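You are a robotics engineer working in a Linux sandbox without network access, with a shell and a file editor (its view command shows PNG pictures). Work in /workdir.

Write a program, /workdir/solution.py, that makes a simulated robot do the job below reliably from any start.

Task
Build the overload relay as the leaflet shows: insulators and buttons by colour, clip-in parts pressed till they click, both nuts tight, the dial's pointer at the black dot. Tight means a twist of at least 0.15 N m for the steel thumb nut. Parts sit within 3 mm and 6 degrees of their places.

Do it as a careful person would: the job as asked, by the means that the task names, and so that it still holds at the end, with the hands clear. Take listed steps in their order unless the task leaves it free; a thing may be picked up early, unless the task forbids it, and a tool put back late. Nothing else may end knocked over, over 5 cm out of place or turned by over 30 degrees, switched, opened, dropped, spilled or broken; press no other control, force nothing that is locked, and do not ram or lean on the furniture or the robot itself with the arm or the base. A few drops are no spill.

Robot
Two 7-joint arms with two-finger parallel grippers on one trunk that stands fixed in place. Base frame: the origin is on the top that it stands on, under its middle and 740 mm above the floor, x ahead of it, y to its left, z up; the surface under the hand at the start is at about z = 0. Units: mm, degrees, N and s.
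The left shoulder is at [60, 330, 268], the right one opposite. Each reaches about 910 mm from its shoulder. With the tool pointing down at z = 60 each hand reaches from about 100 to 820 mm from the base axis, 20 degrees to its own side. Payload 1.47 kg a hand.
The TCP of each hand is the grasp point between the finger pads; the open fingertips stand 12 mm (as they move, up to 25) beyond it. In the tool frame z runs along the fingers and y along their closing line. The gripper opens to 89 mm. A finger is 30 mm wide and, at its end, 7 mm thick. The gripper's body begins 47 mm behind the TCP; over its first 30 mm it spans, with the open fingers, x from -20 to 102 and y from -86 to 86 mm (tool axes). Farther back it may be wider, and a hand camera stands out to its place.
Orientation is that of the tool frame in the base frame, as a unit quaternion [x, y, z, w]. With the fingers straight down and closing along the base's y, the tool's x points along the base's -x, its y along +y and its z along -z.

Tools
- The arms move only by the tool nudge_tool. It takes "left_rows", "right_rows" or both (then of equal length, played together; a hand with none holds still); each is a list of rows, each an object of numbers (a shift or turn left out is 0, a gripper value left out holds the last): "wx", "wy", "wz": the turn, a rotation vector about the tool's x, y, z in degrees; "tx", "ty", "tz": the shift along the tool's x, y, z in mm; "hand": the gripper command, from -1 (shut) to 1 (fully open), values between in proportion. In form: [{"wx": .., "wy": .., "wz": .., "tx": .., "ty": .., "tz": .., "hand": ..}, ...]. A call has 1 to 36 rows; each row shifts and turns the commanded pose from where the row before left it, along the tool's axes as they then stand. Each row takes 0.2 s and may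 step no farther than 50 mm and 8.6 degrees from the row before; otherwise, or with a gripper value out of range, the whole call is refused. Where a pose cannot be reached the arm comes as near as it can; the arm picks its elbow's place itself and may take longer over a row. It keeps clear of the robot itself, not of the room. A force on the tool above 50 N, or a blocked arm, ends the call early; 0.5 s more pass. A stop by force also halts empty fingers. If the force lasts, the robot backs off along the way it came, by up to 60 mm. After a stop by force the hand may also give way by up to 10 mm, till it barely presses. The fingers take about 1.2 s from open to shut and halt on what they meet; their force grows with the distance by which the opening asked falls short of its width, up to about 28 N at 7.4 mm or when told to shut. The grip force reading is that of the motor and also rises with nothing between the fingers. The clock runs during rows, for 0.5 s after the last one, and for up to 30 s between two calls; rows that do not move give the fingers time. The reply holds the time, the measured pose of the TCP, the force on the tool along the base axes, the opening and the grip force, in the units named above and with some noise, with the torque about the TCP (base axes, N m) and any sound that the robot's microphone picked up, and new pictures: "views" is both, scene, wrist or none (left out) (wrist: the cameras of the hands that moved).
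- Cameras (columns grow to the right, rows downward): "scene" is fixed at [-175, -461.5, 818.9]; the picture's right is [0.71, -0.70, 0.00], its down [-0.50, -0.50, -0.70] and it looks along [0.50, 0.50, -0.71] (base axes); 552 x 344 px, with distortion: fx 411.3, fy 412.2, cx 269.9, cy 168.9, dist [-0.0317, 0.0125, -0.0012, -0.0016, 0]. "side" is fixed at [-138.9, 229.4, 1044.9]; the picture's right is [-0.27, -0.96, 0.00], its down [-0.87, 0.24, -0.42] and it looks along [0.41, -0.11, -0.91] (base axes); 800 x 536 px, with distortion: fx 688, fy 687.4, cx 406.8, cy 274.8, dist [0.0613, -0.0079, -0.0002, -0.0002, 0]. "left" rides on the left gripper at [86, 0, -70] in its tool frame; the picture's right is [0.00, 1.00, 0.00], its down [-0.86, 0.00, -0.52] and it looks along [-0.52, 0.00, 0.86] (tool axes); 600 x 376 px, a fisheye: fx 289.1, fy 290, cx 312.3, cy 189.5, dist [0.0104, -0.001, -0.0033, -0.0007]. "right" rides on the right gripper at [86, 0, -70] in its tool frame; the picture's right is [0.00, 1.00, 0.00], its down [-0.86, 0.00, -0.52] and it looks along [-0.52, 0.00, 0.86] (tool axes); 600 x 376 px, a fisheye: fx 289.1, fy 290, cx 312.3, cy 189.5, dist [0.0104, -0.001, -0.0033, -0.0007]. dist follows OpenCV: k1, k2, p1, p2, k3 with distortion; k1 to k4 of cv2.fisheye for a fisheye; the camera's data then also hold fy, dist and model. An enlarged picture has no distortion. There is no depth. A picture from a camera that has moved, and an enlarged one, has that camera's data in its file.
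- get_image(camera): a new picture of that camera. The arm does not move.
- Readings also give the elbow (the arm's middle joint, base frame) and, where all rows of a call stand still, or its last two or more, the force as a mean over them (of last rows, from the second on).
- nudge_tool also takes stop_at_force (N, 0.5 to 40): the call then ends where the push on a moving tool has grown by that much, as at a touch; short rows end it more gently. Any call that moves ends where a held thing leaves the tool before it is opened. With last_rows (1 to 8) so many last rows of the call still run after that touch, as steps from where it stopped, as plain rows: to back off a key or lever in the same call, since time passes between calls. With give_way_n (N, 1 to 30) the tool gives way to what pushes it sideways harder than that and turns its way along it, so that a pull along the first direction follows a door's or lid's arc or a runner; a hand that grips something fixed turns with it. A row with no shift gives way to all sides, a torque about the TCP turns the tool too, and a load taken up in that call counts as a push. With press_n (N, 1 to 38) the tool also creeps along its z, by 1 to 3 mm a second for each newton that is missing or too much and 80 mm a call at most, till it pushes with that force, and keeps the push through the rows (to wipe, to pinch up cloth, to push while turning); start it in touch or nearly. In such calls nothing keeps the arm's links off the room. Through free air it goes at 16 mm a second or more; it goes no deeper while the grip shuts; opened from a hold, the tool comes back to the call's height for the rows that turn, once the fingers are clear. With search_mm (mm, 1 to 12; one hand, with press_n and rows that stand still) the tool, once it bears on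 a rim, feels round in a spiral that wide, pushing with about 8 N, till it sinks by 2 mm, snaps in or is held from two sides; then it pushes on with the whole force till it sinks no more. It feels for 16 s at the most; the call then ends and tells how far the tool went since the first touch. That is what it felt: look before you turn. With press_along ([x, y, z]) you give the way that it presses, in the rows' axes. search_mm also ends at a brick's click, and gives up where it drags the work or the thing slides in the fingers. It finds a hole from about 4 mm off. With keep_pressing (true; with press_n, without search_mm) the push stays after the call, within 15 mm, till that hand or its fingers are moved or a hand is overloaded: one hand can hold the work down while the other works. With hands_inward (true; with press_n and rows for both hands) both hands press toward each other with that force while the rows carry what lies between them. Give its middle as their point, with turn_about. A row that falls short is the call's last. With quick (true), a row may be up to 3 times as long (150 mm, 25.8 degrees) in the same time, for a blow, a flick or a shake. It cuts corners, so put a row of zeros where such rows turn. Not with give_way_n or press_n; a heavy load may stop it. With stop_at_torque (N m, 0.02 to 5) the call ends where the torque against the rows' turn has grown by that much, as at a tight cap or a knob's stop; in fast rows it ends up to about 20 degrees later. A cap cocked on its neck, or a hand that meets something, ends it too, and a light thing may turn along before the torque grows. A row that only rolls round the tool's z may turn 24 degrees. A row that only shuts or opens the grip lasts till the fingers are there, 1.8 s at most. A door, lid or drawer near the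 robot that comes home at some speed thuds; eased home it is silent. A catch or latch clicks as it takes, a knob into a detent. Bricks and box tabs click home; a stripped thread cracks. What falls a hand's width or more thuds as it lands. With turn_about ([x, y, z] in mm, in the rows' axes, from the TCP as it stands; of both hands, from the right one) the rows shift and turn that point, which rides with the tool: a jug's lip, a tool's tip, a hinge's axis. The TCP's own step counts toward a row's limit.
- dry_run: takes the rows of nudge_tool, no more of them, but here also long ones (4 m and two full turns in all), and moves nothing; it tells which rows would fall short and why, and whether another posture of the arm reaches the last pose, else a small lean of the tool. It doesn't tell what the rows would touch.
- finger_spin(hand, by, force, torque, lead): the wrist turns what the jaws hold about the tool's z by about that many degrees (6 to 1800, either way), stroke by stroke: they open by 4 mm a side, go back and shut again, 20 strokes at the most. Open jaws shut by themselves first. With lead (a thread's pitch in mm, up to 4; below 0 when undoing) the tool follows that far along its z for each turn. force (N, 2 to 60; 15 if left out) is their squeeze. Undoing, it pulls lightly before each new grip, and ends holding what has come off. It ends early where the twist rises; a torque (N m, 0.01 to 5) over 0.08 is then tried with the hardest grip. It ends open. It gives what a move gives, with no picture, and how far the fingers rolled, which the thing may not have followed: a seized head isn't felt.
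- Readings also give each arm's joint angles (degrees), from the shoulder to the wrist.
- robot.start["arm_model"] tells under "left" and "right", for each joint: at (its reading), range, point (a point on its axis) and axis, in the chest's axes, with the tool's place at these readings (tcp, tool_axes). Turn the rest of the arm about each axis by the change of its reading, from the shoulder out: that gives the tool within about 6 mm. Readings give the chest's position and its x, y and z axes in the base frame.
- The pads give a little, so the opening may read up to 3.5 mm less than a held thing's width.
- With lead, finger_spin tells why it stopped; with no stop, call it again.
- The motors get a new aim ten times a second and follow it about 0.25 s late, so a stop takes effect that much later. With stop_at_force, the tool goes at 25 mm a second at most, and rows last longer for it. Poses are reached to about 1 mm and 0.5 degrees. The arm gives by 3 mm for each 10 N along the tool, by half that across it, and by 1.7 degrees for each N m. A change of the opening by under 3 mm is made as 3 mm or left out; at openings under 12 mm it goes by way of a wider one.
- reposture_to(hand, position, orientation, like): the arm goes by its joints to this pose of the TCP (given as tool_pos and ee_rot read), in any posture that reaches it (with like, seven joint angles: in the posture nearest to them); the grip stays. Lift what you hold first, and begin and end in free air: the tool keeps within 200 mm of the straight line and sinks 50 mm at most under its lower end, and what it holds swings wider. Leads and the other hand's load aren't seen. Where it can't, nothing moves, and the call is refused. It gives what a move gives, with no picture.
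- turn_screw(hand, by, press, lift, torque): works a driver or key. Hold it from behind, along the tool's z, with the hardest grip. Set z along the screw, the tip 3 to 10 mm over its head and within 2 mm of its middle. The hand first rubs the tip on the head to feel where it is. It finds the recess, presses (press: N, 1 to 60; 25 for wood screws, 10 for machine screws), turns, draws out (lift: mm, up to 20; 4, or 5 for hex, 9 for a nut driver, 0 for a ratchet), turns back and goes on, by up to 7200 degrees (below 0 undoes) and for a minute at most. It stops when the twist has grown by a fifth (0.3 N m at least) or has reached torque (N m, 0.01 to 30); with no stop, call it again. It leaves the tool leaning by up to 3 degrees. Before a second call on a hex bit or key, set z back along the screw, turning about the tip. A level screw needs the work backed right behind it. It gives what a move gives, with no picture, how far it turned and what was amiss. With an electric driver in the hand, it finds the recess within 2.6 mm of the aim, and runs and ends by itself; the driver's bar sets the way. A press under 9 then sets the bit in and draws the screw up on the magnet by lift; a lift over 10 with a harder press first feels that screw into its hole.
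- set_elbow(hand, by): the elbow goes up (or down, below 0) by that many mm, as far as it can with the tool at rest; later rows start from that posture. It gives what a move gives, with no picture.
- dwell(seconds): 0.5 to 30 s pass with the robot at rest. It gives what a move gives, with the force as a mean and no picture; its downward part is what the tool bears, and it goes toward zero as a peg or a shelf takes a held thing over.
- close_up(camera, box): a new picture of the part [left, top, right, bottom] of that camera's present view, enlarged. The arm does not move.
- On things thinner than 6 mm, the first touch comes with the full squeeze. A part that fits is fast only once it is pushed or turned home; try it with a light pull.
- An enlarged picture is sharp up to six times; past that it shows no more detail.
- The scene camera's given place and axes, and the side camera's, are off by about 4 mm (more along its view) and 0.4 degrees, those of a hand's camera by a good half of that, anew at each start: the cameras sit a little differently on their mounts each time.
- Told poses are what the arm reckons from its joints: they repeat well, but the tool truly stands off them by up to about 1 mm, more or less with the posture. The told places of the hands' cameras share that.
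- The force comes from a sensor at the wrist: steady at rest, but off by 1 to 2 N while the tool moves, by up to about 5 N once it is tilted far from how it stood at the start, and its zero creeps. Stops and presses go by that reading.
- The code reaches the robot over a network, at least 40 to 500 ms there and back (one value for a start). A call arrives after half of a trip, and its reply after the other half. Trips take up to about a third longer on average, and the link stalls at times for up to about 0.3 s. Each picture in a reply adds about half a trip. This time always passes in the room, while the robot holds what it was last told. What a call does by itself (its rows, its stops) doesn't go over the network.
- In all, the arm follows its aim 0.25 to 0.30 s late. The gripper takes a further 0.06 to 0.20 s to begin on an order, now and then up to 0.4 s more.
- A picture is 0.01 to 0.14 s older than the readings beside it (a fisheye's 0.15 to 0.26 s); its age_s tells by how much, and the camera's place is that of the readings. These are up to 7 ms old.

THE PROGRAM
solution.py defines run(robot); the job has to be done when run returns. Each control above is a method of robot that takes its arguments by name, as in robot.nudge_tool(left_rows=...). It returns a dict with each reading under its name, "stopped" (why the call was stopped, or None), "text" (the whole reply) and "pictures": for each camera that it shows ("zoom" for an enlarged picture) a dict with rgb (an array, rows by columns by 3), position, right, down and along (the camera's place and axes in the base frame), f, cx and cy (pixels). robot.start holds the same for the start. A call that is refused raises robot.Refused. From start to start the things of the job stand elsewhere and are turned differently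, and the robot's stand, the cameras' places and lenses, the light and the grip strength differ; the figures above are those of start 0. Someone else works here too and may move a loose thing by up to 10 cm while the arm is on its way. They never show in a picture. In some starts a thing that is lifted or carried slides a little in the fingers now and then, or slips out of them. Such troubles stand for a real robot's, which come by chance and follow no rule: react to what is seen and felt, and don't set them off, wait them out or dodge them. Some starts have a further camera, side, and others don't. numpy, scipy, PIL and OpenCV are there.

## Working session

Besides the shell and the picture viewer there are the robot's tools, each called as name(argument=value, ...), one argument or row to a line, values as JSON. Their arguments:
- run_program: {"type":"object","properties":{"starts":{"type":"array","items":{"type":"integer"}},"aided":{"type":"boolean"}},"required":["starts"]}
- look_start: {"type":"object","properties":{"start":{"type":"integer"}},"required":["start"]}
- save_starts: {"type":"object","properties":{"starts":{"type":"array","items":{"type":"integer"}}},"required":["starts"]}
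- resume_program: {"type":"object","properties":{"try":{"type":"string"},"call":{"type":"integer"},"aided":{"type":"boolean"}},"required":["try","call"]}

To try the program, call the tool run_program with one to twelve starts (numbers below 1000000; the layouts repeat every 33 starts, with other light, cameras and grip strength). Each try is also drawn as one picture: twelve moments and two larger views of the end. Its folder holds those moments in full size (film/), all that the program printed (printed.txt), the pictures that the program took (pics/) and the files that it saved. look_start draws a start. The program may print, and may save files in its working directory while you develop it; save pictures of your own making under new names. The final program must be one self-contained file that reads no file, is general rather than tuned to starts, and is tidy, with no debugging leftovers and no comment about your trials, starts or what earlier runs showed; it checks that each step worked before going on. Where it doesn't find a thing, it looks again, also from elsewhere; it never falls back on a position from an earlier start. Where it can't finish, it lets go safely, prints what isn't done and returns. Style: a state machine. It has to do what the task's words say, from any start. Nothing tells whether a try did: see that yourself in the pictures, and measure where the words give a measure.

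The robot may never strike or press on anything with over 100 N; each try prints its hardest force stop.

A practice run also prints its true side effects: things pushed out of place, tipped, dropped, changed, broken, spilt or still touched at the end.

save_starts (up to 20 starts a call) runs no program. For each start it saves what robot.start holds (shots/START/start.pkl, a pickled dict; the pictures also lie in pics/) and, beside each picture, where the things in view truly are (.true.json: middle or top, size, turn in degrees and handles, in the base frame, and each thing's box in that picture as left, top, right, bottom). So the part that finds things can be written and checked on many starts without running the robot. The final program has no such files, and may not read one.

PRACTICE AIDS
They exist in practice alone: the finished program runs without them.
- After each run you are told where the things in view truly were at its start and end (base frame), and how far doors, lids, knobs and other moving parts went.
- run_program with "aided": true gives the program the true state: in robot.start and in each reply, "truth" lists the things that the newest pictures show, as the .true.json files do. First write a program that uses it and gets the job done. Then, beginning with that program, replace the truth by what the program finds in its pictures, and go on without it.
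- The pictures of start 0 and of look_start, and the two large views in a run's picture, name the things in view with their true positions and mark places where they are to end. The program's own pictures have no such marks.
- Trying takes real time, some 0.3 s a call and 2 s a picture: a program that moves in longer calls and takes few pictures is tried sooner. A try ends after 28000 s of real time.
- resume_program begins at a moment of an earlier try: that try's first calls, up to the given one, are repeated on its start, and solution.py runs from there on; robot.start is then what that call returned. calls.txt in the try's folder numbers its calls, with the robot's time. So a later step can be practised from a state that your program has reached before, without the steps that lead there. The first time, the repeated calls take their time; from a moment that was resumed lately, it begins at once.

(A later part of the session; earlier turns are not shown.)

```bash
cd /workdir && cat src/s7_plan.py src/s8_rig.py
```

```text
# ---------------------------------------------------------------------------------------
# The world as the robot knows it, and ways through it
# ---------------------------------------------------------------------------------------

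TRAVEL_MARGIN, TRAVEL_FLOOR = 14.0, 30.0
LENS = np.array([86.0, 0.0, -70.0])
DRAWN_IN, HELD_UP = np.array([0.0, -52, 0, 136, 0, 96, 0]), np.array([0.0, 6, 0, 112, 0, 95, 0])


class Trouble(Exception):
    """A step did not work out."""


class OutOfReach(Trouble):
    """No posture or way was found for a step; nothing has moved."""


class World:
    def __init__(self, arms):
        self.bench = None
        feet = [shift(*arm.shoulder[:2]) for arm in arms.values()]
        self.robot_plates = [(ARM_PLATE, foot) for foot in feet]
        self.robot_posts = [(MAST_FOOT, np.eye(4)), (MAST, MAST_AT)] + [(ARM_FOOT, foot) for foot in feet]
        self.keep_out = np.array([(*foot[:2, 3], z, radius) for foot in feet for z, radius in ((65, 84), (150, 68))])
        self.stands, self.leaflet, self.things = [], [], []

    def plates(self):
        return self.stands + self.robot_plates

    def fittings(self):
        return self.plates() + self.robot_posts + self.leaflet

    def bodies(self, but=None):
        return self.fittings() + [(thing.shape, thing.pose) for thing in self.things if thing is not but]

    def loose(self, kind=None):
        return [thing for thing in self.things if not thing.is_fitted and kind in (None, thing.kind)]

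    def levels(self, point, radius):
        """The heights at which something may rest within a radius of a point."""
        levels = [self.bench[2, 3]]
        for shape, pose in self.stands:
            plate = shape.solids[0]
            outside = np.max(np.abs(apply(inverse(pose), point)[:2]) - plate.half[:2])
            if outside < -radius:
                return np.array([pose[2, 3] + 2 * plate.half[2]])
            if outside < radius:
                levels.append(pose[2, 3] + 2 * plate.half[2])
        return np.array(levels)

    def clearance(self, balls, but=None, floor=0.0):
        """How far each group of balls is from all that stands still, and from a floor over the table."""
        centres, radii = balls[..., :3], balls[..., 3]
        free = centres[..., 2] - radii
        if self.bench is not None:
            local = apply(inverse(self.bench), centres)
            neighbours = np.maximum(TABLE_HIGH[0] + 40 - np.abs(local[..., 0]), local[..., 2] - 320)
            free = np.min([local[..., 2] - floor, TABLE_HIGH[1] - local[..., 1], neighbours], 0) - radii
        for shape, pose in self.bodies(but):
            offset = centres - apply(pose, shape.centre)
            near = dots(offset, offset) < (shape.reach + radii + 50) ** 2
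            if near.any():
                distance = shape.distance(apply(inverse(pose), centres[near])) - radii[near]
                free[near] = np.minimum(free[near], distance - shape.leeway)
        return np.minimum((free - 0.12 * (radii - 3)).min(-1), 50)


def carry_balls(poses, balls):
    """The balls of the tool frame, at each of several tool poses."""
    centres = np.einsum("nij,kj->nki", poses[:, :3, :3], balls[:, :3]) + poses[:, None, :3, 3]
    return np.concatenate([centres, np.broadcast_to(balls[:, 3:], (*centres.shape[:2], 1))], -1)


def ball_gap(first, second):
    """The least gap between two groups of balls."""
    a, b = first[..., :3], second[..., :3]
    square = dots(a, a)[..., None] + dots(b, b)[..., None, :] - 2 * a @ np.swapaxes(b, -1, -2)
    return (np.sqrt(np.maximum(square, 0)) - first[..., 3, None] - second[..., None, :, 3]).min((-1, -2))


def swollen(balls):
    """The balls with more room round the large ones, which follow the robot's shape less closely."""
    return np.concatenate([balls[..., :3], 1.25 * balls[..., 3:] - 0.75], -1)


def behind_balls(eye, points, balls):
    rays, offsets = points - eye, balls[:, :3] - eye
    along = np.clip(rays @ offsets.T / dots(rays, rays)[:, None], 0, 1)
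    square = dots(offsets, offsets) - 2 * along * (rays @ offsets.T) + along ** 2 * dots(rays, rays)[:, None]
    return (square < (balls[:, 3] + 8) ** 2).any(1)


def behind_bodies(eye, points, bodies):
    hidden = np.zeros(len(points), bool)
    for shape, pose in bodies:
        hidden |= shape.hides(apply(inverse(pose), eye), apply(inverse(pose), points), 0.7 + shape.leeway)
    return hidden


class Planner:
    """Postures and paths of one arm, with a given opening and load, while the other one rests."""

    SEEDS = np.array([(0, 0, 0, 110, 0, 70, 0), (0, 10, 0, 100, 90, 80, 0), (0, 10, 0, 100, -90, 80, 0),
                      (0, 30, 0, 70, 0, 140, 0), (0, 10, 0, 130, 0, -20, 0), (0, 20, 0, 90, 160, -60, 0),
                      (0, 20, 0, 90, -160, -60, 0)], float)

    def __init__(self, arm, world, other_balls, load_balls, but=None):
        self.arm, self.world, self.other, self.load, self.but = arm, world, other_balls, load_balls, but

    def clearance(self, postures, floor=TRAVEL_FLOOR):
        links = self.arm.balls(postures)
        hand = carry_balls(self.arm.tools(postures), self.load)
        link = self.arm.ball_link
        moving = np.concatenate([links[:, link >= 2], hand], 1)
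        over_shoulder = np.linalg.norm(links[:, link == 6][:, 0, :2] - self.arm.shoulder[:2], axis=1)
        return np.min([self.world.clearance(moving, self.but, floor), ball_gap(swollen(moving), swollen(self.other)),
                       ball_gap(hand, self.world.keep_out), ball_gap(hand, links[:, link <= 4]) - 8,
                       ball_gap(hand, links[:, link == 5]) + 5, over_shoulder - 75,
                       3 * (ball_gap(links[:, link >= 5], links[:, link <= 2]) - 28)], 0)

    def strain(self, postures):
        """How awkward postures are: near joint limits, stretched, or with the elbow swung out."""
        room = np.minimum(postures - self.arm.low, self.arm.high - postures)
        return ((np.maximum(1 - room / 25, 0) ** 2).sum(-1) * 3 + np.maximum(1 - postures[..., 3] / 55, 0) * 4
                + np.abs(postures[..., 2]) / 90 + np.abs(postures[..., 4]) / 250
                + np.maximum(1 - np.abs(postures[..., 5]) / 25, 0))

    def blindness(self, posture, points):
        """The share of some points that the hand's camera can't see in a posture."""
        eye = apply(self.arm.tools(posture[None])[0], LENS)
        balls = np.concatenate([self.arm.balls(posture[None])[0], self.other[self.other[:, 3] > 12]])
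        return np.mean(behind_balls(eye, points, balls) | behind_bodies(eye, points, self.world.bodies(self.but)))

    def postures(self, goals):
        """Postures that reach tool poses, and the number of the pose that each one reaches."""
        which = np.repeat(np.arange(len(goals)), len(self.SEEDS))
        seeds = np.tile(self.SEEDS, (len(goals), 1))
        wrist = goals[which, :3, 3] - 240 * goals[which, :3, 2] - self.arm.shoulder
        seeds[:, 0] = heading(wrist.T) * self.arm.axes[0, 2]
        tools = self.arm.tools(seeds)
        roll = np.arctan2(dots(tools[:, :3, 1], goals[which, :3, 0]), dots(tools[:, :3, 0], goals[which, :3, 0]))
        seeds[:, 6] = np.degrees(roll) * self.arm.axes[6, 2]
        postures, reached = self.arm.solve(goals[which], seeds, settle=0.3, rounds=30)
        _, distinct = np.unique(np.c_[which, np.round(postures / 20)][reached], axis=0, return_index=True)
        return postures[reached][distinct], which[reached][distinct]

    def approach(self, tracks, costs, margin=0.3):
        """The best of several straight tracks of tool poses, each from its innermost pose outward.

        Gives its number, its cost and the posture in free air, over its outer end, to enter it from.
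        """
        tracks = np.asarray(tracks)
        hand = carry_balls(tracks.reshape(-1, 4, 4), self.load).reshape(len(tracks), -1, 4)
        clear = np.flatnonzero(np.minimum(self.world.clearance(hand, self.but), ball_gap(hand, self.world.keep_out)) > margin)
        if not len(clear):
            return None
        postures, which = self.postures(tracks[clear, 0])
        which = clear[which]
        cost = np.asarray(costs, float)[which]
        worst = np.zeros(len(which))
        best = None
        stages = [(k, 0) for k in range(tracks.shape[1])] + [(-1, rise) for rise in range(25, 200, 25)]
        for count, (k, rise) in enumerate(stages):
            if not len(which):
                break
            moved, reached = self.arm.solve(shift(z=rise) @ tracks[which, k], postures, rounds=6)
            is_outside = count >= tracks.shape[1] - 1
            free = self.clearance(moved, TRAVEL_FLOOR * is_outside)
            worst = np.maximum(worst, self.strain(moved))
            keep = reached & (free > margin) & (np.abs(moved - postures).max(1) < 35)
            if is_outside:
                done = keep & (free > TRAVEL_MARGIN + 4)
                total = np.where(done, cost + worst + rise / 150, np.inf)
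                if done.any() and (best is None or total.min() < best[1]):
                    best = which[total.argmin()], total.min(), moved[total.argmin()]
                keep &= ~done
            postures, which, cost, worst = moved[keep], which[keep], cost[keep], worst[keep]
        return best

    def way_out(self, posture):
        """The move of the tool, backward or upward, that brings it from a posture into free air."""
        tool = self.arm.tools(posture[None])[0]
        ways = np.array([(tool @ shift(z=-way), shift(z=way) @ tool) for way in range(0, 161, 20)])
        postures, worst, best = np.array([posture] * 2), np.full(2, np.inf), (-np.inf, tool)
        for goals in ways:
            postures, reached = self.arm.solve(goals, postures, rounds=6)
            worst = np.minimum(worst, np.where(reached, self.clearance(postures, 0), -np.inf))
            for merit, goal in zip(np.minimum(self.clearance(postures), TRAVEL_MARGIN) + 10 * worst, goals):
                if merit > best[0] + 1:
                    best = merit, goal
        return inverse(tool) @ best[1]

    def is_free(self, start, end, margin):
        count = int(np.abs(end - start) @ (1, 1, 1, 1, 0.6, 0.6, 0.3) / 2.5) + 2
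        postures = np.linspace(start, end, count + 1)[1:]
        return all(self.clearance(part).min() > margin for part in (postures[count // 2 % 6::6], postures))

    def path(self, start, end):
        """Postures from which straight moves of the joints lead to the end."""
        at_start, at_end = self.clearance(np.array([start, end]))
        if at_end < TRAVEL_MARGIN / 2:
            raise OutOfReach("there is no room for the arm")
        margin = min(TRAVEL_MARGIN, at_start - 2, at_end - 2)
        if self.is_free(start, end, margin):
            return [end]
        trees = [[[start]], [[end]]]
        for posture in self.stopovers(np.array([start, end])):
            joined = []
            for tree in trees:
                for way in sorted(tree, key=lambda way: np.abs(way[-1] - posture).sum())[:3]:
                    if self.is_free(way[-1], posture, margin):
                        tree.append(way + [posture])
                        joined.append(tree[-1])
                        break
            if len(joined) == 2:
                return self.shortened(joined[0] + joined[1][-2::-1], margin)
        raise OutOfReach("no free way for the arm")

    def stopovers(self, ends):
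        """Free postures to go by: the ends lifted, then the arm drawn in, then random ones."""
        rises = np.array([shift(z=rise) for rise in (30, 70, 130, 220)])
        goals = (rises[:, None] @ self.arm.tools(ends)).reshape(-1, 4, 4)
        lifted, reached = self.arm.solve(goals, np.tile(ends, (len(rises), 1)), rounds=12)
        random = np.random.default_rng(1)
        between_ends = ends[0] + random.uniform(size=(300, 7)) * (ends[1] - ends[0])
        drawn_in = np.concatenate([ends, between_ends[:100]]) * (1, 0, 0, 0, 0, 0, 1) + DRAWN_IN
        drawn_in[2:] += random.normal(size=(100, 7)) * (25, 15, 0, 15, 10, 20, 50)
        anywhere = between_ends + random.normal(size=(300, 7)) * (30, 25, 10, 25, 25, 30, 30) - (0, 15, 0, 15, 0, 0, 0)
        postures = np.clip(np.concatenate([lifted[reached], drawn_in, anywhere]), self.arm.low + 3, self.arm.high - 3)
        return postures[self.clearance(postures) > TRAVEL_MARGIN + 4]

    def shortened(self, way, margin):
        kept, here = [], 0
        while here < len(way) - 1:
            here = next(k for k in range(len(way) - 1, here, -1)
                        if k == here + 1 or self.is_free(way[here], way[k], margin))
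            kept.append(way[here])
        return kept


def looking_poses(target, distance, slants, sight=24.0):
    """Tool poses whose camera sees a point, from all round; sight is its angle off the tool's z."""
    lens = shift(z=-distance) @ turn(y=sight) @ shift(*-LENS)
    return np.array([shift(*target) @ turn(z=yaw) @ POINTING_DOWN @ turn(y=-slant) @ lens
                     for slant in slants for yaw in range(0, 360, 20)])


# ---------------------------------------------------------------------------------------
# The robot: readings, moves and pictures
# ---------------------------------------------------------------------------------------

WIDEST = 88.8


def other_hand(hand):
    return HANDS[hand == "left"]


def row_of(move):
    return dict(zip(("tx", "ty", "tz", "wx", "wy", "wz"), map(float, (*move[:3, 3], *turn_of(move)))))


class Rig:
    def __init__(self, robot):
        self.robot, self.reading = robot, robot.start
        self.arms = {hand: Arm(hand, robot.start) for hand in HANDS}
        self.world = World(self.arms)
        self.lenses = {hand: View(robot.start["pictures"][hand], self.tool(hand)) for hand in HANDS}
        self.mounts = {hand: np.zeros(6) for hand in HANDS}
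        self.whites = {hand: np.ones(3) for hand in HANDS}
        self.rests = {hand: self.posture(hand) for hand in HANDS}
        self.loads = dict.fromkeys(HANDS)
        self.is_still = True

    def tool(self, hand):
        pose = shift(*self.reading[f"{hand}_tool_pos"])
        pose[:3, :3] = Rotation.from_quat(self.reading[f"{hand}_ee_rot"]).as_matrix()
        return pose

    def posture(self, hand):
        return np.array(self.reading[f"{hand}_joint angles"])

    def gap(self, hand):
        return self.reading[f"{hand}_finger_gap"]

    def force(self, hand):
        return np.array(self.reading[f"{hand}_force"])

    def call(self, control, **arguments):
        try:
            self.reading = getattr(self.robot, control)(**arguments)
        except self.robot.Refused as refusal:
            raise OutOfReach(f"{control} was refused: {refusal}") from refusal
        self.is_still = control == "dwell"
        return self.reading

    def pause(self):
        self.call("dwell", seconds=0.5)

    def play(self, hand, rows, **options):
        """Plays rows; tells why they were stopped, if they were."""
        for first in range(0, len(rows), 36):
            if self.call("nudge_tool", **{f"{hand}_rows": rows[first:first + 36]}, **options)["stopped"]:
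                break
        return self.reading["stopped"]

    def rows_to(self, hand, goal, pace):
        here = self.tool(hand)
        distance, angle = apart(here, goal)
        poses = [between(here, goal, s) for s in np.linspace(0, 1, int(max(distance / pace, angle / 6)) + 2)]
        return [row_of(inverse(a) @ b) for a, b in zip(poses, poses[1:])]

    def move(self, hand, goal, pace, **options):
        """Moves the tool in a straight line; tells whether it met something."""
        stopped = self.play(hand, self.rows_to(hand, goal, pace), **options)
        if not stopped and max(apart(self.tool(hand), goal)) > 4:
            raise Trouble(f"the {hand} hand fell short")
        return bool(stopped)

    def glide(self, hand, goal, pace=20.0):
        if self.move(hand, goal, pace):
            raise Trouble(f"the {hand} hand was stopped on its way")

    def touch(self, hand, goal, force=6.0):
        return self.move(hand, goal, 3.0, stop_at_force=force)

    def feel_way(self, hand, goal):
        """Goes slowly where nothing should be in the way."""
        if self.touch(hand, goal) and apart(self.tool(hand), goal)[0] > 2.5:
            raise Trouble(f"the {hand} hand met something on its way")

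    def grip(self, hand, gap):
        self.play(hand, [{"hand": float(np.clip(2 * gap / WIDEST - 1, -1, 1))}])

    def balls(self, hand, posture):
        arm = self.arms[hand]
        return np.concatenate([arm.balls(posture[None])[0],
                               carry_balls(arm.tools(posture[None]), hand_balls(self.gap(hand)))[0]])

    def planner(self, hand, gap=None, load=None, but=None, beside=None):
        """load: a shape and its pose in the tool frame; but: a thing that is no obstacle;
        beside: the postures of the other arm, if it is not to rest."""
        other = other_hand(hand)
        balls = hand_balls(self.gap(hand) if gap is None else gap)
        if load is not None:
            balls = np.concatenate([balls, carry_balls(load[1][None], load[0].balls())[0]])
        other_balls = np.concatenate([self.balls(other, posture) for posture in beside or [self.rests[other]]])
        return Planner(self.arms[hand], self.world, other_balls, balls, but)

    def make_room(self, point):
        """Chooses how each arm rests: swivelled outward, clear of the other arm reaching for a point."""
        swivels = np.arange(-170, 61, 5)
        postures = np.concatenate([shape + np.outer(swivels, np.eye(7)[0]) for shape in (DRAWN_IN, HELD_UP)])
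        for hand, arm in self.arms.items():
            elbow = (0.7 * self.arms[other_hand(hand)].shoulder + 0.3 * point)[:2]
            reaching = np.concatenate([np.linspace((*point[:2], 120, 0), (*point[:2], 400, 0), 6),
                                       np.linspace((*point[:2], 300, 0), (*elbow, 480, 20), 10)])
            free = Planner(arm, self.world, self.world.keep_out * (1, 1, 1, 0), hand_balls(WIDEST)).clearance(postures)
            room = ball_gap(arm.balls(postures)[:, arm.ball_link >= 2], reaching)
            costs = (20 * np.maximum(26 - free, 0) - 2 * np.minimum(room, 140) + 2 * np.maximum(postures[:, 0] + 40, 0)
                     + np.abs(postures[:, 0] + 65) / 10 + np.abs(postures - self.rests[hand]).max(1) / 12)
            self.rests[hand] = postures[costs.argmin()]

    def travel(self, hand, posture, opening=None):
        """Sends an arm to a posture, to stand there with an opening, and the other arm to rest."""
        other = other_hand(hand)
        going, resting = (hand, posture, opening), (other, self.rests[other], None)
        for order in ((resting, going), (going, resting), ((hand, self.rests[hand], None), resting, going)):
            with contextlib.suppress(OutOfReach):
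                for move in order:
                    self.swing_open(*move)
                return
        raise OutOfReach(f"there is no free way for the {hand} arm")

    def swing_open(self, hand, posture, opening):
        if opening is not None and opening < self.gap(hand) - 1:
            self.withdraw(hand)
            self.grip(hand, opening)
        self.swing(hand, posture)
        if opening is not None and opening > self.gap(hand) + 1:
            self.grip(hand, opening)

    def present_planner(self, hand):
        return self.planner(hand, load=self.loads[hand], beside=[self.posture(other_hand(hand))])

    def withdraw(self, hand):
        move = self.present_planner(hand).way_out(self.posture(hand))
        if np.linalg.norm(move[:3, 3]) > 1:
            self.glide(hand, self.tool(hand) @ move, 10)

    def swing(self, hand, goal):
        arm = self.arms[hand]
        for _ in range(3):
            distance, angle = apart(*arm.tools(np.array([self.posture(hand), goal])))
            if distance < 3 and angle < 1.5 and arm.alike(self.posture(hand), goal):
                return
            self.withdraw(hand)
            way = [self.posture(hand)] + self.present_planner(hand).path(self.posture(hand), goal)
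            if all(self.follow(hand, *leg) for leg in zip(way, way[1:])):
                return
        raise Trouble(f"the {hand} arm did not get where it was sent")

    def follow(self, hand, start, end):
        """Moves by the joints, in stretches as long as the robot takes; tells if it kept to the line."""
        line = np.linspace(start, end, int(np.abs(end - start).max() / 15) + 2)
        while len(line) > 1:
            reached = next((k for k in range(len(line) - 1, 0, -1) if self.reposture(hand, line[0], line[k])), None)
            if reached is None:
                raise OutOfReach(f"the {hand} arm refuses its way")
            line = line[reached:]
            if not self.arms[hand].alike(self.posture(hand), line[0]):
                return False
        return True

    def reposture(self, hand, start, end):
        """Tries one stretch, if the tool neither strays on it nor has the wrist flip in one go."""
        tools = self.arms[hand].tools(np.linspace(start, end, 13))
        places = tools[:, :3, 3]
        bow = np.linalg.norm(places - np.linspace(places[0], places[-1], 13), axis=1).max()
        if bow > 110 or places[:, 2].min() < min(places[0, 2], places[-1, 2]) - 25 or abs(end[4] - start[4]) > 60:
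            return False
        try:
            self.call("reposture_to", hand=hand, position=places[-1].tolist(), like=end.tolist(),
                      orientation=Rotation.from_matrix(tools[-1, :3, :3]).as_quat().tolist())
        except OutOfReach:
            return False
        if self.reading["stopped"]:
            raise Trouble(f"the {hand} arm was stopped on its way")
        return True

    def snap(self, hand, target=None, width=None):
        """An enlarged picture of a hand's camera: about that many mm round a point, or all that it sees."""
        if not self.is_still:
            self.pause()
        lens, tool = self.lenses[hand], self.tool(hand)
        corners = [0, 0, *lens.size]
        if target is not None:
            camera = tool @ inverse(lens.tool) @ lens.corrected(self.mounts[hand])
            half = np.clip(lens.focal[0] * np.arctan(width / 2 / np.linalg.norm(target - camera[:3, 3])), 30, 180)
            middle = np.clip(lens.project(target, camera), half, lens.size - half)
            corners = [*(middle - half), *(middle + half)]
        picture = self.robot.close_up(camera=hand, box=np.round(corners).astype(int).tolist())["pictures"]["zoom"]
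        view = View(picture, tool, self.mounts[hand])
        view.white = self.whites[hand]
        view.hands = in_sight(view, [(hand_shape(self.gap(side)), self.tool(side)) for side in HANDS])
        view.arm_balls = np.concatenate([self.arms[side].balls(self.posture(side)[None])[0] for side in HANDS])
        return view

    def best_outlook(self, planners, poses, costs, points=None):
        """The hand and the posture that suit best to see some points from one of the tool poses."""
        options = []
        for hand, planner in planners.items():
            postures, which = planner.postures(poses)
            if not len(which):
                continue
            cost = costs[which] + planner.strain(postures) + np.abs(postures - self.posture(hand)).max(1) / 200
            free = planner.clearance(postures) > TRAVEL_MARGIN + 8
            for k in np.flatnonzero(free)[np.argsort(cost[free])]:
                if all(cost[k] < option[0] for option in options):
                    blindness = 0 if points is None else planner.blindness(postures[k], points)
                    options.append((cost[k] + 8 * blindness, hand, postures[k]))
        if not options:
            raise OutOfReach("no hand can look from there")
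        return min(options, key=lambda option: option[0])[1:]
```

```bash
cd /workdir && cat src/s9_sight.py src/sa_scout.py
```

```text
# ---------------------------------------------------------------------------------------
# Finding loose parts: edges that nothing known explains are matched with the parts' outlines
# ---------------------------------------------------------------------------------------

COARSE = 4
BEARINGS = 12
FAIR_MERIT, GOOD_MERIT = 0.5, 0.7


def tints(rgb, white):
    """For each colour name: which pixels could be of it."""
    red, green, blue = np.moveaxis(np.log((rgb + 4.0) / white), -1, 0)
    warm, cold = red - green, blue - green
    plain = (np.abs(warm) < 0.16) & (np.abs(cold + 0.04) < 0.18)
    golden = (cold < -0.35) & (warm < 0.4)
    return {"red": (warm > 0.5) & (warm + cold > 0.3), "rust": warm > 0.4,
            "copper": (warm > 0.12) & (cold < -0.12), "blue": (cold > 0.3) & (warm < -0.2),
            "yellow": golden, "brass": golden, "white": plain, "grey": plain}


def disc(radius):
    return cv2.getStructuringElement(cv2.MORPH_ELLIPSE, (2 * int(np.ceil(radius)) + 1,) * 2)


def edges_of(image, least):
    """The pixels on edges, and twice the angle of the edges' normals."""
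    across, down = (cv2.Sobel(image, cv2.CV_32F, *order, scale=125) for order in ((1, 0), (0, 1)))
    least = max(least, 3.0 * float(np.median(np.hypot(across, down)[::4, ::4].max(2))))
    edges = cv2.Canny(across.astype(np.int16), down.astype(np.int16), least, 2 * least, L2gradient=True) > 0
    return edges, np.arctan2(2 * dots(across, down), dots(across, across) - dots(down, down))


def in_front(view, bodies, point, radius):
    """Those bodies that may hide something within a radius of a point."""
    ray = point - view.eye
    offsets = np.array([apply(pose, shape.centre) for shape, pose in bodies]) - view.eye
    aside = np.linalg.norm(offsets - np.clip(offsets @ ray / (ray @ ray), 0, 1)[:, None] * ray, axis=1)
    return [body for body, distance in zip(bodies, aside) if distance < body[0].reach + radius]


def in_sight(view, bodies):
    """Those bodies that may show in a picture."""
    corners = view.rays(np.array([(0, 0), (1, 0), (1, 1), (0, 1)]) * view.size)
    inward = unit(np.cross(corners, np.roll(corners, -1, 0)))
    return [(shape, pose) for shape, pose in bodies
            if np.all(inward @ (apply(pose, shape.centre) - view.eye) > -shape.reach)]


def colour_fit(view, shape, pose, blockers):
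    """How well a picture has a shape's colours where they belong, and the share of it that is in sight."""
    corners = view.project(apply(pose, shape.corners))
    pixels = np.stack(np.meshgrid(*np.linspace(corners.min(0), corners.max(0), 56).T), -1).reshape(-1, 2)
    points = view.eye + unit(view.rays(pixels)) * np.linalg.norm(apply(pose, shape.centre) - view.eye)
    hit = shape.first_hit(apply(inverse(pose), view.eye), apply(inverse(pose), points))
    seen = (hit >= 0) & view.inside(pixels)
    seen[seen] = ~view.hidden(points[seen], blockers)
    if seen.sum() < 20:
        return 0.0, 0.0
    names = np.array([s.colour for s in shape.solids])[hit[seen]]
    columns, rows = np.round(pixels[seen]).astype(int).T
    rgb = view.tone[rows, columns] ** 2 - 12
    fitting = dict(tints(rgb, view.white), black=rgb.max(1) < 0.65 * np.percentile(rgb.max(1), 70))
    shares = [fits[names == name].mean() for name, fits in fitting.items() if np.sum(names == name) > 8]
    return np.prod(shares) ** (1 / max(len(shares), 1)), seen.sum() / np.sum(hit >= 0)


class Patch:
    """A group of edges that nothing known explains."""

    def __init__(self, search, mask):
        pixels = np.argwhere(mask & search.unexplained)[:, ::-1]
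        self.mask, self.middle, self.half = mask, (pixels.min(0) + pixels.max(0)) / 2, np.ptp(pixels, axis=0) / 2
        self.extent = 2 * np.linalg.norm(self.half) / search.scale
        self.spot = search.view.on_level(self.middle, search.height)
        self.is_line = min(cv2.minAreaRect(pixels.astype(np.float32))[1]) < 2 * search.scale


class Search:
    """The search of one picture for loose parts."""

    def __init__(self, view, world):
        self.view, self.world, self.height = view, world, world.bench[2, 3] + 10
        self.scale = view.scale_at(view.on_level(view.size / 2, self.height))
        smooth = cv2.GaussianBlur(view.tone, (0, 0), 0.7)
        edges, bearing = edges_of(smooth, 70)
        self.nearness = np.array([
            cv2.distanceTransform(np.uint8(~(edges & (np.cos(bearing - 2 * np.pi * k / BEARINGS) > 0.72))), cv2.DIST_L2, 3)
            for k in range(BEARINGS)])
        self.tints = tints(smooth ** 2 - 12, view.white)
        without_shadows = smooth - 0.8 * smooth.mean(2, keepdims=True)
        self.unexplained = edges_of(without_shadows, 70)[0] & self.bare()

    def bare(self):
        """The pixels that should show the bare table, or the bare top of a plate."""
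        view, bench = self.view, self.world.bench
        pixels = np.stack(np.meshgrid(*[np.arange(COARSE // 2, n, COARSE) for n in view.size]), -1)
        rays = view.rays(pixels.reshape(-1, 2))
        depth = (bench[2, 3] - view.eye[2]) / np.minimum(rays[:, 2], -1e-3)
        spots = apply(inverse(bench), view.eye + rays * depth[:, None])[:, :2]
        ground = np.all((spots > TABLE_LOW) & (spots < TABLE_HIGH), 1).astype(int)
        plates = [shape.solids[0] for shape, _ in self.world.plates()]
        for shape, pose in in_sight(view, self.world.bodies() + view.hands):
            eye, local = apply(inverse(pose), view.eye), rays @ pose[:3, :3]
            for solid in shape.solids:
                entry = solid.entry(eye, local, -shape.leeway)
                nearer = entry < depth
                depth[nearer] = entry[nearer]
                on_top = eye[2] + local[nearer, 2] * entry[nearer] > solid.centre[2] + solid.half[2] - 0.1
                ground[nearer] = 2 * on_top * (solid in plates)
        ground[behind_balls(view.eye, view.eye + rays * depth[:, None], view.arm_balls)] = 0
        ground = ground.reshape(pixels.shape[:2])
        bare = sum(cv2.erode(np.uint8(ground == k), disc(2.5 * self.scale / COARSE)) for k in (1, 2))
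        return cv2.resize(bare, tuple(view.size), interpolation=cv2.INTER_NEAREST) > 0

    def patches(self):
        """Gives patch after patch, the largest first, leaving out what is found meanwhile."""
        known = list(self.world.things)
        while self.unexplained.any():
            _, labels = cv2.connectedComponents(cv2.dilate(np.uint8(self.unexplained), disc(3 * self.scale)))
            sizes = np.bincount(labels[self.unexplained])
            if sizes.max() < 14 * self.scale:
                return
            patch = Patch(self, labels == sizes.argmax())
            if not patch.is_line:
                yield patch
            covered = np.zeros(labels.shape, np.uint8)
            for thing in self.world.things:
                if thing not in known:
                    known.append(thing)
                    pixels = self.view.project(apply(thing.pose, thing.shape.point))
                    cv2.fillConvexPoly(covered, cv2.convexHull(np.int32(pixels)), 1)
            covered = cv2.dilate(covered, disc(3 * self.scale)) > 0
            explained = np.sum(covered & patch.mask & self.unexplained) > 5 * self.scale
            self.unexplained &= ~covered if explained else ~(covered | patch.mask)

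    def explain(self, patch):
        """The part that accounts best for a patch, if any does."""
        guesses = []
        for kind in KINDS.values():
            if patch.extent > 0.55 * kind.shape.reach and np.sum(self.tints[kind.tint] & patch.mask) > 8 * self.scale ** 2:
                for level, attitudes in itertools.product(self.world.levels(patch.spot, patch.extent / 2 + 8), kind.attitudes):
                    tried = [self.slide(kind.shape, attitude, level, patch) for attitude in attitudes]
                    guesses += [(*guess, kind) for guess in sorted(tried, key=lambda guess: -guess[0])[:2]]
        things = [examine(self.view, self.world, kind, pose)
                  for score, pose, kind in sorted(guesses, key=lambda guess: -guess[0])[:10] if score > 0.55]
        return max((thing for thing in things if thing.merit > FAIR_MERIT), key=lambda thing: thing.weight, default=None)

    def slide(self, shape, attitude, level, patch):
        """How well a shape's outline meets the edges of a patch at best, and where."""
        view, scale = self.view, self.scale
        pose = shift(z=level - shape.lowest(attitude)) @ attitude
        centre = apply(pose, shape.centre)
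        pose = shift(*(view.on_level(patch.middle, centre[2]) - centre)) @ pose
        _, _, pixels, normals = view.edges(shape, pose, most=150)
        stride = scale * (0.7 + shape.reach / 40)
        room = np.abs(patch.half - np.ptp(pixels, axis=0) / 2) + (0.3 * min(shape.reach, 40) + 2) * scale
        moves = np.stack(np.meshgrid(*[np.arange(-r, r + 1, stride) for r in room]), -1).reshape(-1, 2)
        moves = np.round(moves + patch.middle - (pixels.min(0) + pixels.max(0)) / 2).astype(np.int32)
        columns, rows = np.clip(np.round(pixels).astype(np.int32)[:, None] + moves, 0, view.size - 1).T
        bearings = np.round(np.arctan2(normals[:, 1], normals[:, 0]) * BEARINGS / np.pi).astype(int) % BEARINGS
        scores = np.maximum(1 - self.nearness[bearings, rows, columns] / (2.2 * stride), 0).mean(1)
        move = view.on_level(patch.middle + moves[scores.argmax()], centre[2]) - view.on_level(patch.middle, centre[2])
        return (scores.max() - 0.2) * shape.reach ** 0.25, shift(*move) @ pose


def examine(view, world, kind, pose, but=None):
    """A part at rest near a pose, fitted to a picture, with a merit that tells how well it fits."""
    shape = kind.shape
    blockers = in_front(view, world.bodies(but), apply(pose, shape.centre), shape.reach + 5)
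    fitted, share = fit_pose([view], shape, pose, level_spread(pose, 3, 0.4, 0.7, 8), (2.5, 1.5, 0.9, 0.6), blockers)
    colour, in_view = colour_fit(view, shape, fitted, blockers)
    centre = apply(fitted, shape.centre)
    supported = np.any(np.abs(world.levels(centre, 3) - shape.lowest(fitted)) < 3)
    free = all(other.distance(apply(inverse(at), centre)) > 0.5 for other, at in blockers)
    thing = Thing(kind, fitted, share * min(colour / 0.65, 1) * min(in_view / 0.7, 1) * supported * free)
    thing.debug = (share, colour, in_view, supported, free)
    return thing


# ---------------------------------------------------------------------------------------
# Looking round
# ---------------------------------------------------------------------------------------

HIGH = 385.0
LEAFLET_ROOM = Shape([box(800, 330, 0, 280, at=(0, 275), edges="")])


class Scout:
    def __init__(self, rig):
        self.rig, self.world = rig, rig.world

    def rise(self):
        lifts = {hand: max(HIGH - self.rig.tool(hand)[2, 3], 0) for hand in HANDS}
        self.rig.call("nudge_tool", **{f"{hand}_rows": [row_of(shift(*self.rig.tool(hand)[2, :3] * lift / 6))] * 6
                                       for hand, lift in lifts.items()})

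    def find_bench(self):
        """Finds the fixture in the wide pictures of both hands."""
        guess = shift(300, 0, -5) @ turn(z=-90)
        sightings = []
        for hand in HANDS:
            view = self.rig.snap(hand)
            _, pose = spot_fixture(view, guess, 480, 5.0, np.arange(-66, 67, 6))
            sightings.append(spot_fixture(view, pose, 300, 3.0, np.arange(-8, 9)))
        score, pose = max(sightings, key=lambda sighting: sighting[0])
        print("bench", [s[0] for s in sightings], pose[:3, 3].round(1), heading(pose[:, 0]).round(1))
        if score < 0.65:
            raise Trouble("the fixture is not in sight")
        self.set_bench(pose)

    def set_bench(self, bench):
        self.world.bench = bench
        self.world.stands = [(FIXTURE, bench), (PIN_STAND, bench @ PIN_STAND_AT), (BARRIER_STAND, bench @ BARRIER_STAND_AT)]

    def look_at(self, hands, target, distance, slants, sight=24.0, away=None, points=None, but=None):
        """Brings a camera to look at a point, as near the first slant as it can; tells which."""
        poses = looking_poses(target, distance, slants, sight)
        costs = np.repeat(np.abs(np.array(slants) - slants[0]) / 15, len(poses) // len(slants))
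        if away is not None:
            costs = costs + 4 * (1 - unit(np.cross(poses[:, :3, 1], Z)) @ away)
        planners = {hand: self.rig.planner(hand, but=but) for hand in hands}
        hand, posture = self.rig.best_outlook(planners, poses, costs, points)
        self.rig.travel(hand, posture, WIDEST)
        return hand

    def find_leaflet(self):
        bench = self.world.bench
        self.world.leaflet = [(LEAFLET_ROOM, bench)]
        self.rig.make_room(bench[:3, 3])
        target = apply(bench, (0, 215, 90))
        hand = self.look_at(HANDS, target, 480, (25, 15, 35), 12.0, bench[:3, 1])
        foot, score = find_leaflet([self.rig.snap(hand)], bench)
        print("leaflet", hand, score, (inverse(bench) @ foot)[:2, 3], heading((inverse(bench) @ foot)[:, 0]))
        if score < 0.3:
            raise Trouble("the leaflet is not in sight")
        self.world.leaflet = [(LEAFLET, foot @ face) for face in LEAFLET_FACES]
        self.rig.make_room(bench[:3, 3])
        return hand

    def calibrate(self, hand):
        bench = self.world.bench
        target = apply(bench, (0, 0, 20))
        views, poses = [], []
        for slant, bearing in ((28, 0), (5, 90), (45, 90), (28, 180)):
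            self.look_at([hand], target, 250, (slant, slant + 8, slant - 8), 22.0, (bench @ turn(z=bearing))[:3, 0])
            view = self.rig.snap(hand, target, 250)
            pose, share = locate_fixture(view, bench)
            print("  calib view", share, (inverse(bench) @ pose)[:3, 3].round(1), self.rig.posture(hand).round())
            if share > 0.5:
                views.append(view)
                poses.append(pose)
        if len(views) < 3:
            raise Trouble("the fixture is not plain to see")
        self.rig.whites[hand] = white_of(views, poses)
        self.rig.mounts[hand], bench = calibrate(views, poses)
        print("calib", hand, self.rig.mounts[hand].round(2), bench[:3, 3].round(2), turn_of(bench).round(2))
        self.set_bench(bench)

    def expect_stocked_parts(self):
        bench = self.world.bench
        self.world.things = ([Thing(KINDS["barrier"], bench @ BARRIER_STAND_AT @ shift(u, 0, 8)) for u in (-22, 22)]
                             + [Thing(KINDS["copper pin"], bench @ PIN_STAND_AT @ shift(u, 20, 8)) for u in (-44, 0, 44)])

    def survey(self, is_done):
        """Looks the table over, where most is still unseen first, and then again from aside."""
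        grid = np.mgrid[TABLE_LOW[0] + 15:TABLE_HIGH[0]:25, TABLE_LOW[1] + 15:TABLE_HIGH[1] - 30:25, 16:17].reshape(3, -1).T
        points = apply(self.world.bench, grid)
        likely = 1 / (1 + (grid[:, 0] / 480) ** 8 + (grid[:, 1] / 290) ** 8)
        likely[behind_bodies(apply(self.world.bench, 1e4 * Z), points, self.world.leaflet)] = 0
        tiles = np.linalg.norm(grid[::3, None] - grid, axis=2) < 190
        for slants, least in (((0, 12, 24, 36), 6), ((30, 42, 18), 3)):
            unseen = likely.copy()
            while not is_done() and (tiles @ unseen).max() > least:
                best = np.argmax(tiles @ unseen)
                tile, target = tiles[best], points[::3][best]
                try:
                    hand = self.look_at(HANDS, target, 420, slants, 20.0, points=points[tile & (unseen > 0)])
                    view = self.scan(hand, target, 410)
                    hidden = view.hidden(points, self.world.bodies())
                    unseen[view.inside(view.project(points), 15) & ~hidden] = 0
                except OutOfReach:
                    pass
                unseen[tile] *= 0.4

    def scan(self, hand, target, width):
        """Brings the world up to date with what a hand's camera shows round a point."""
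        view = self.rig.snap(hand, target, width)
        for thing in self.world.loose():
            blockers = in_front(view, self.world.bodies(thing), thing.centre, thing.shape.reach)
            if view.inside(view.project(thing.centre)) and colour_fit(view, thing.shape, thing.pose, blockers)[1] > 0.8:
                if thing.merit < GOOD_MERIT or examine(view, self.world, thing.kind, thing.pose, thing).merit < FAIR_MERIT:
                    print("forget", thing.name, thing.centre.round(), thing.merit)
                    self.world.things.remove(thing)
        for patch in Search(view, self.world).patches():
            closer = Search(self.rig.snap(hand, patch.spot, max(1.3 * patch.extent + 30, 130)), self.world)
            for thing in filter(None, map(closer.explain, closer.patches())):
                print("found", thing.name, thing.centre.round(1), np.round(np.array(thing.debug, float), 2))
                self.world.things.append(thing)
        return view
```

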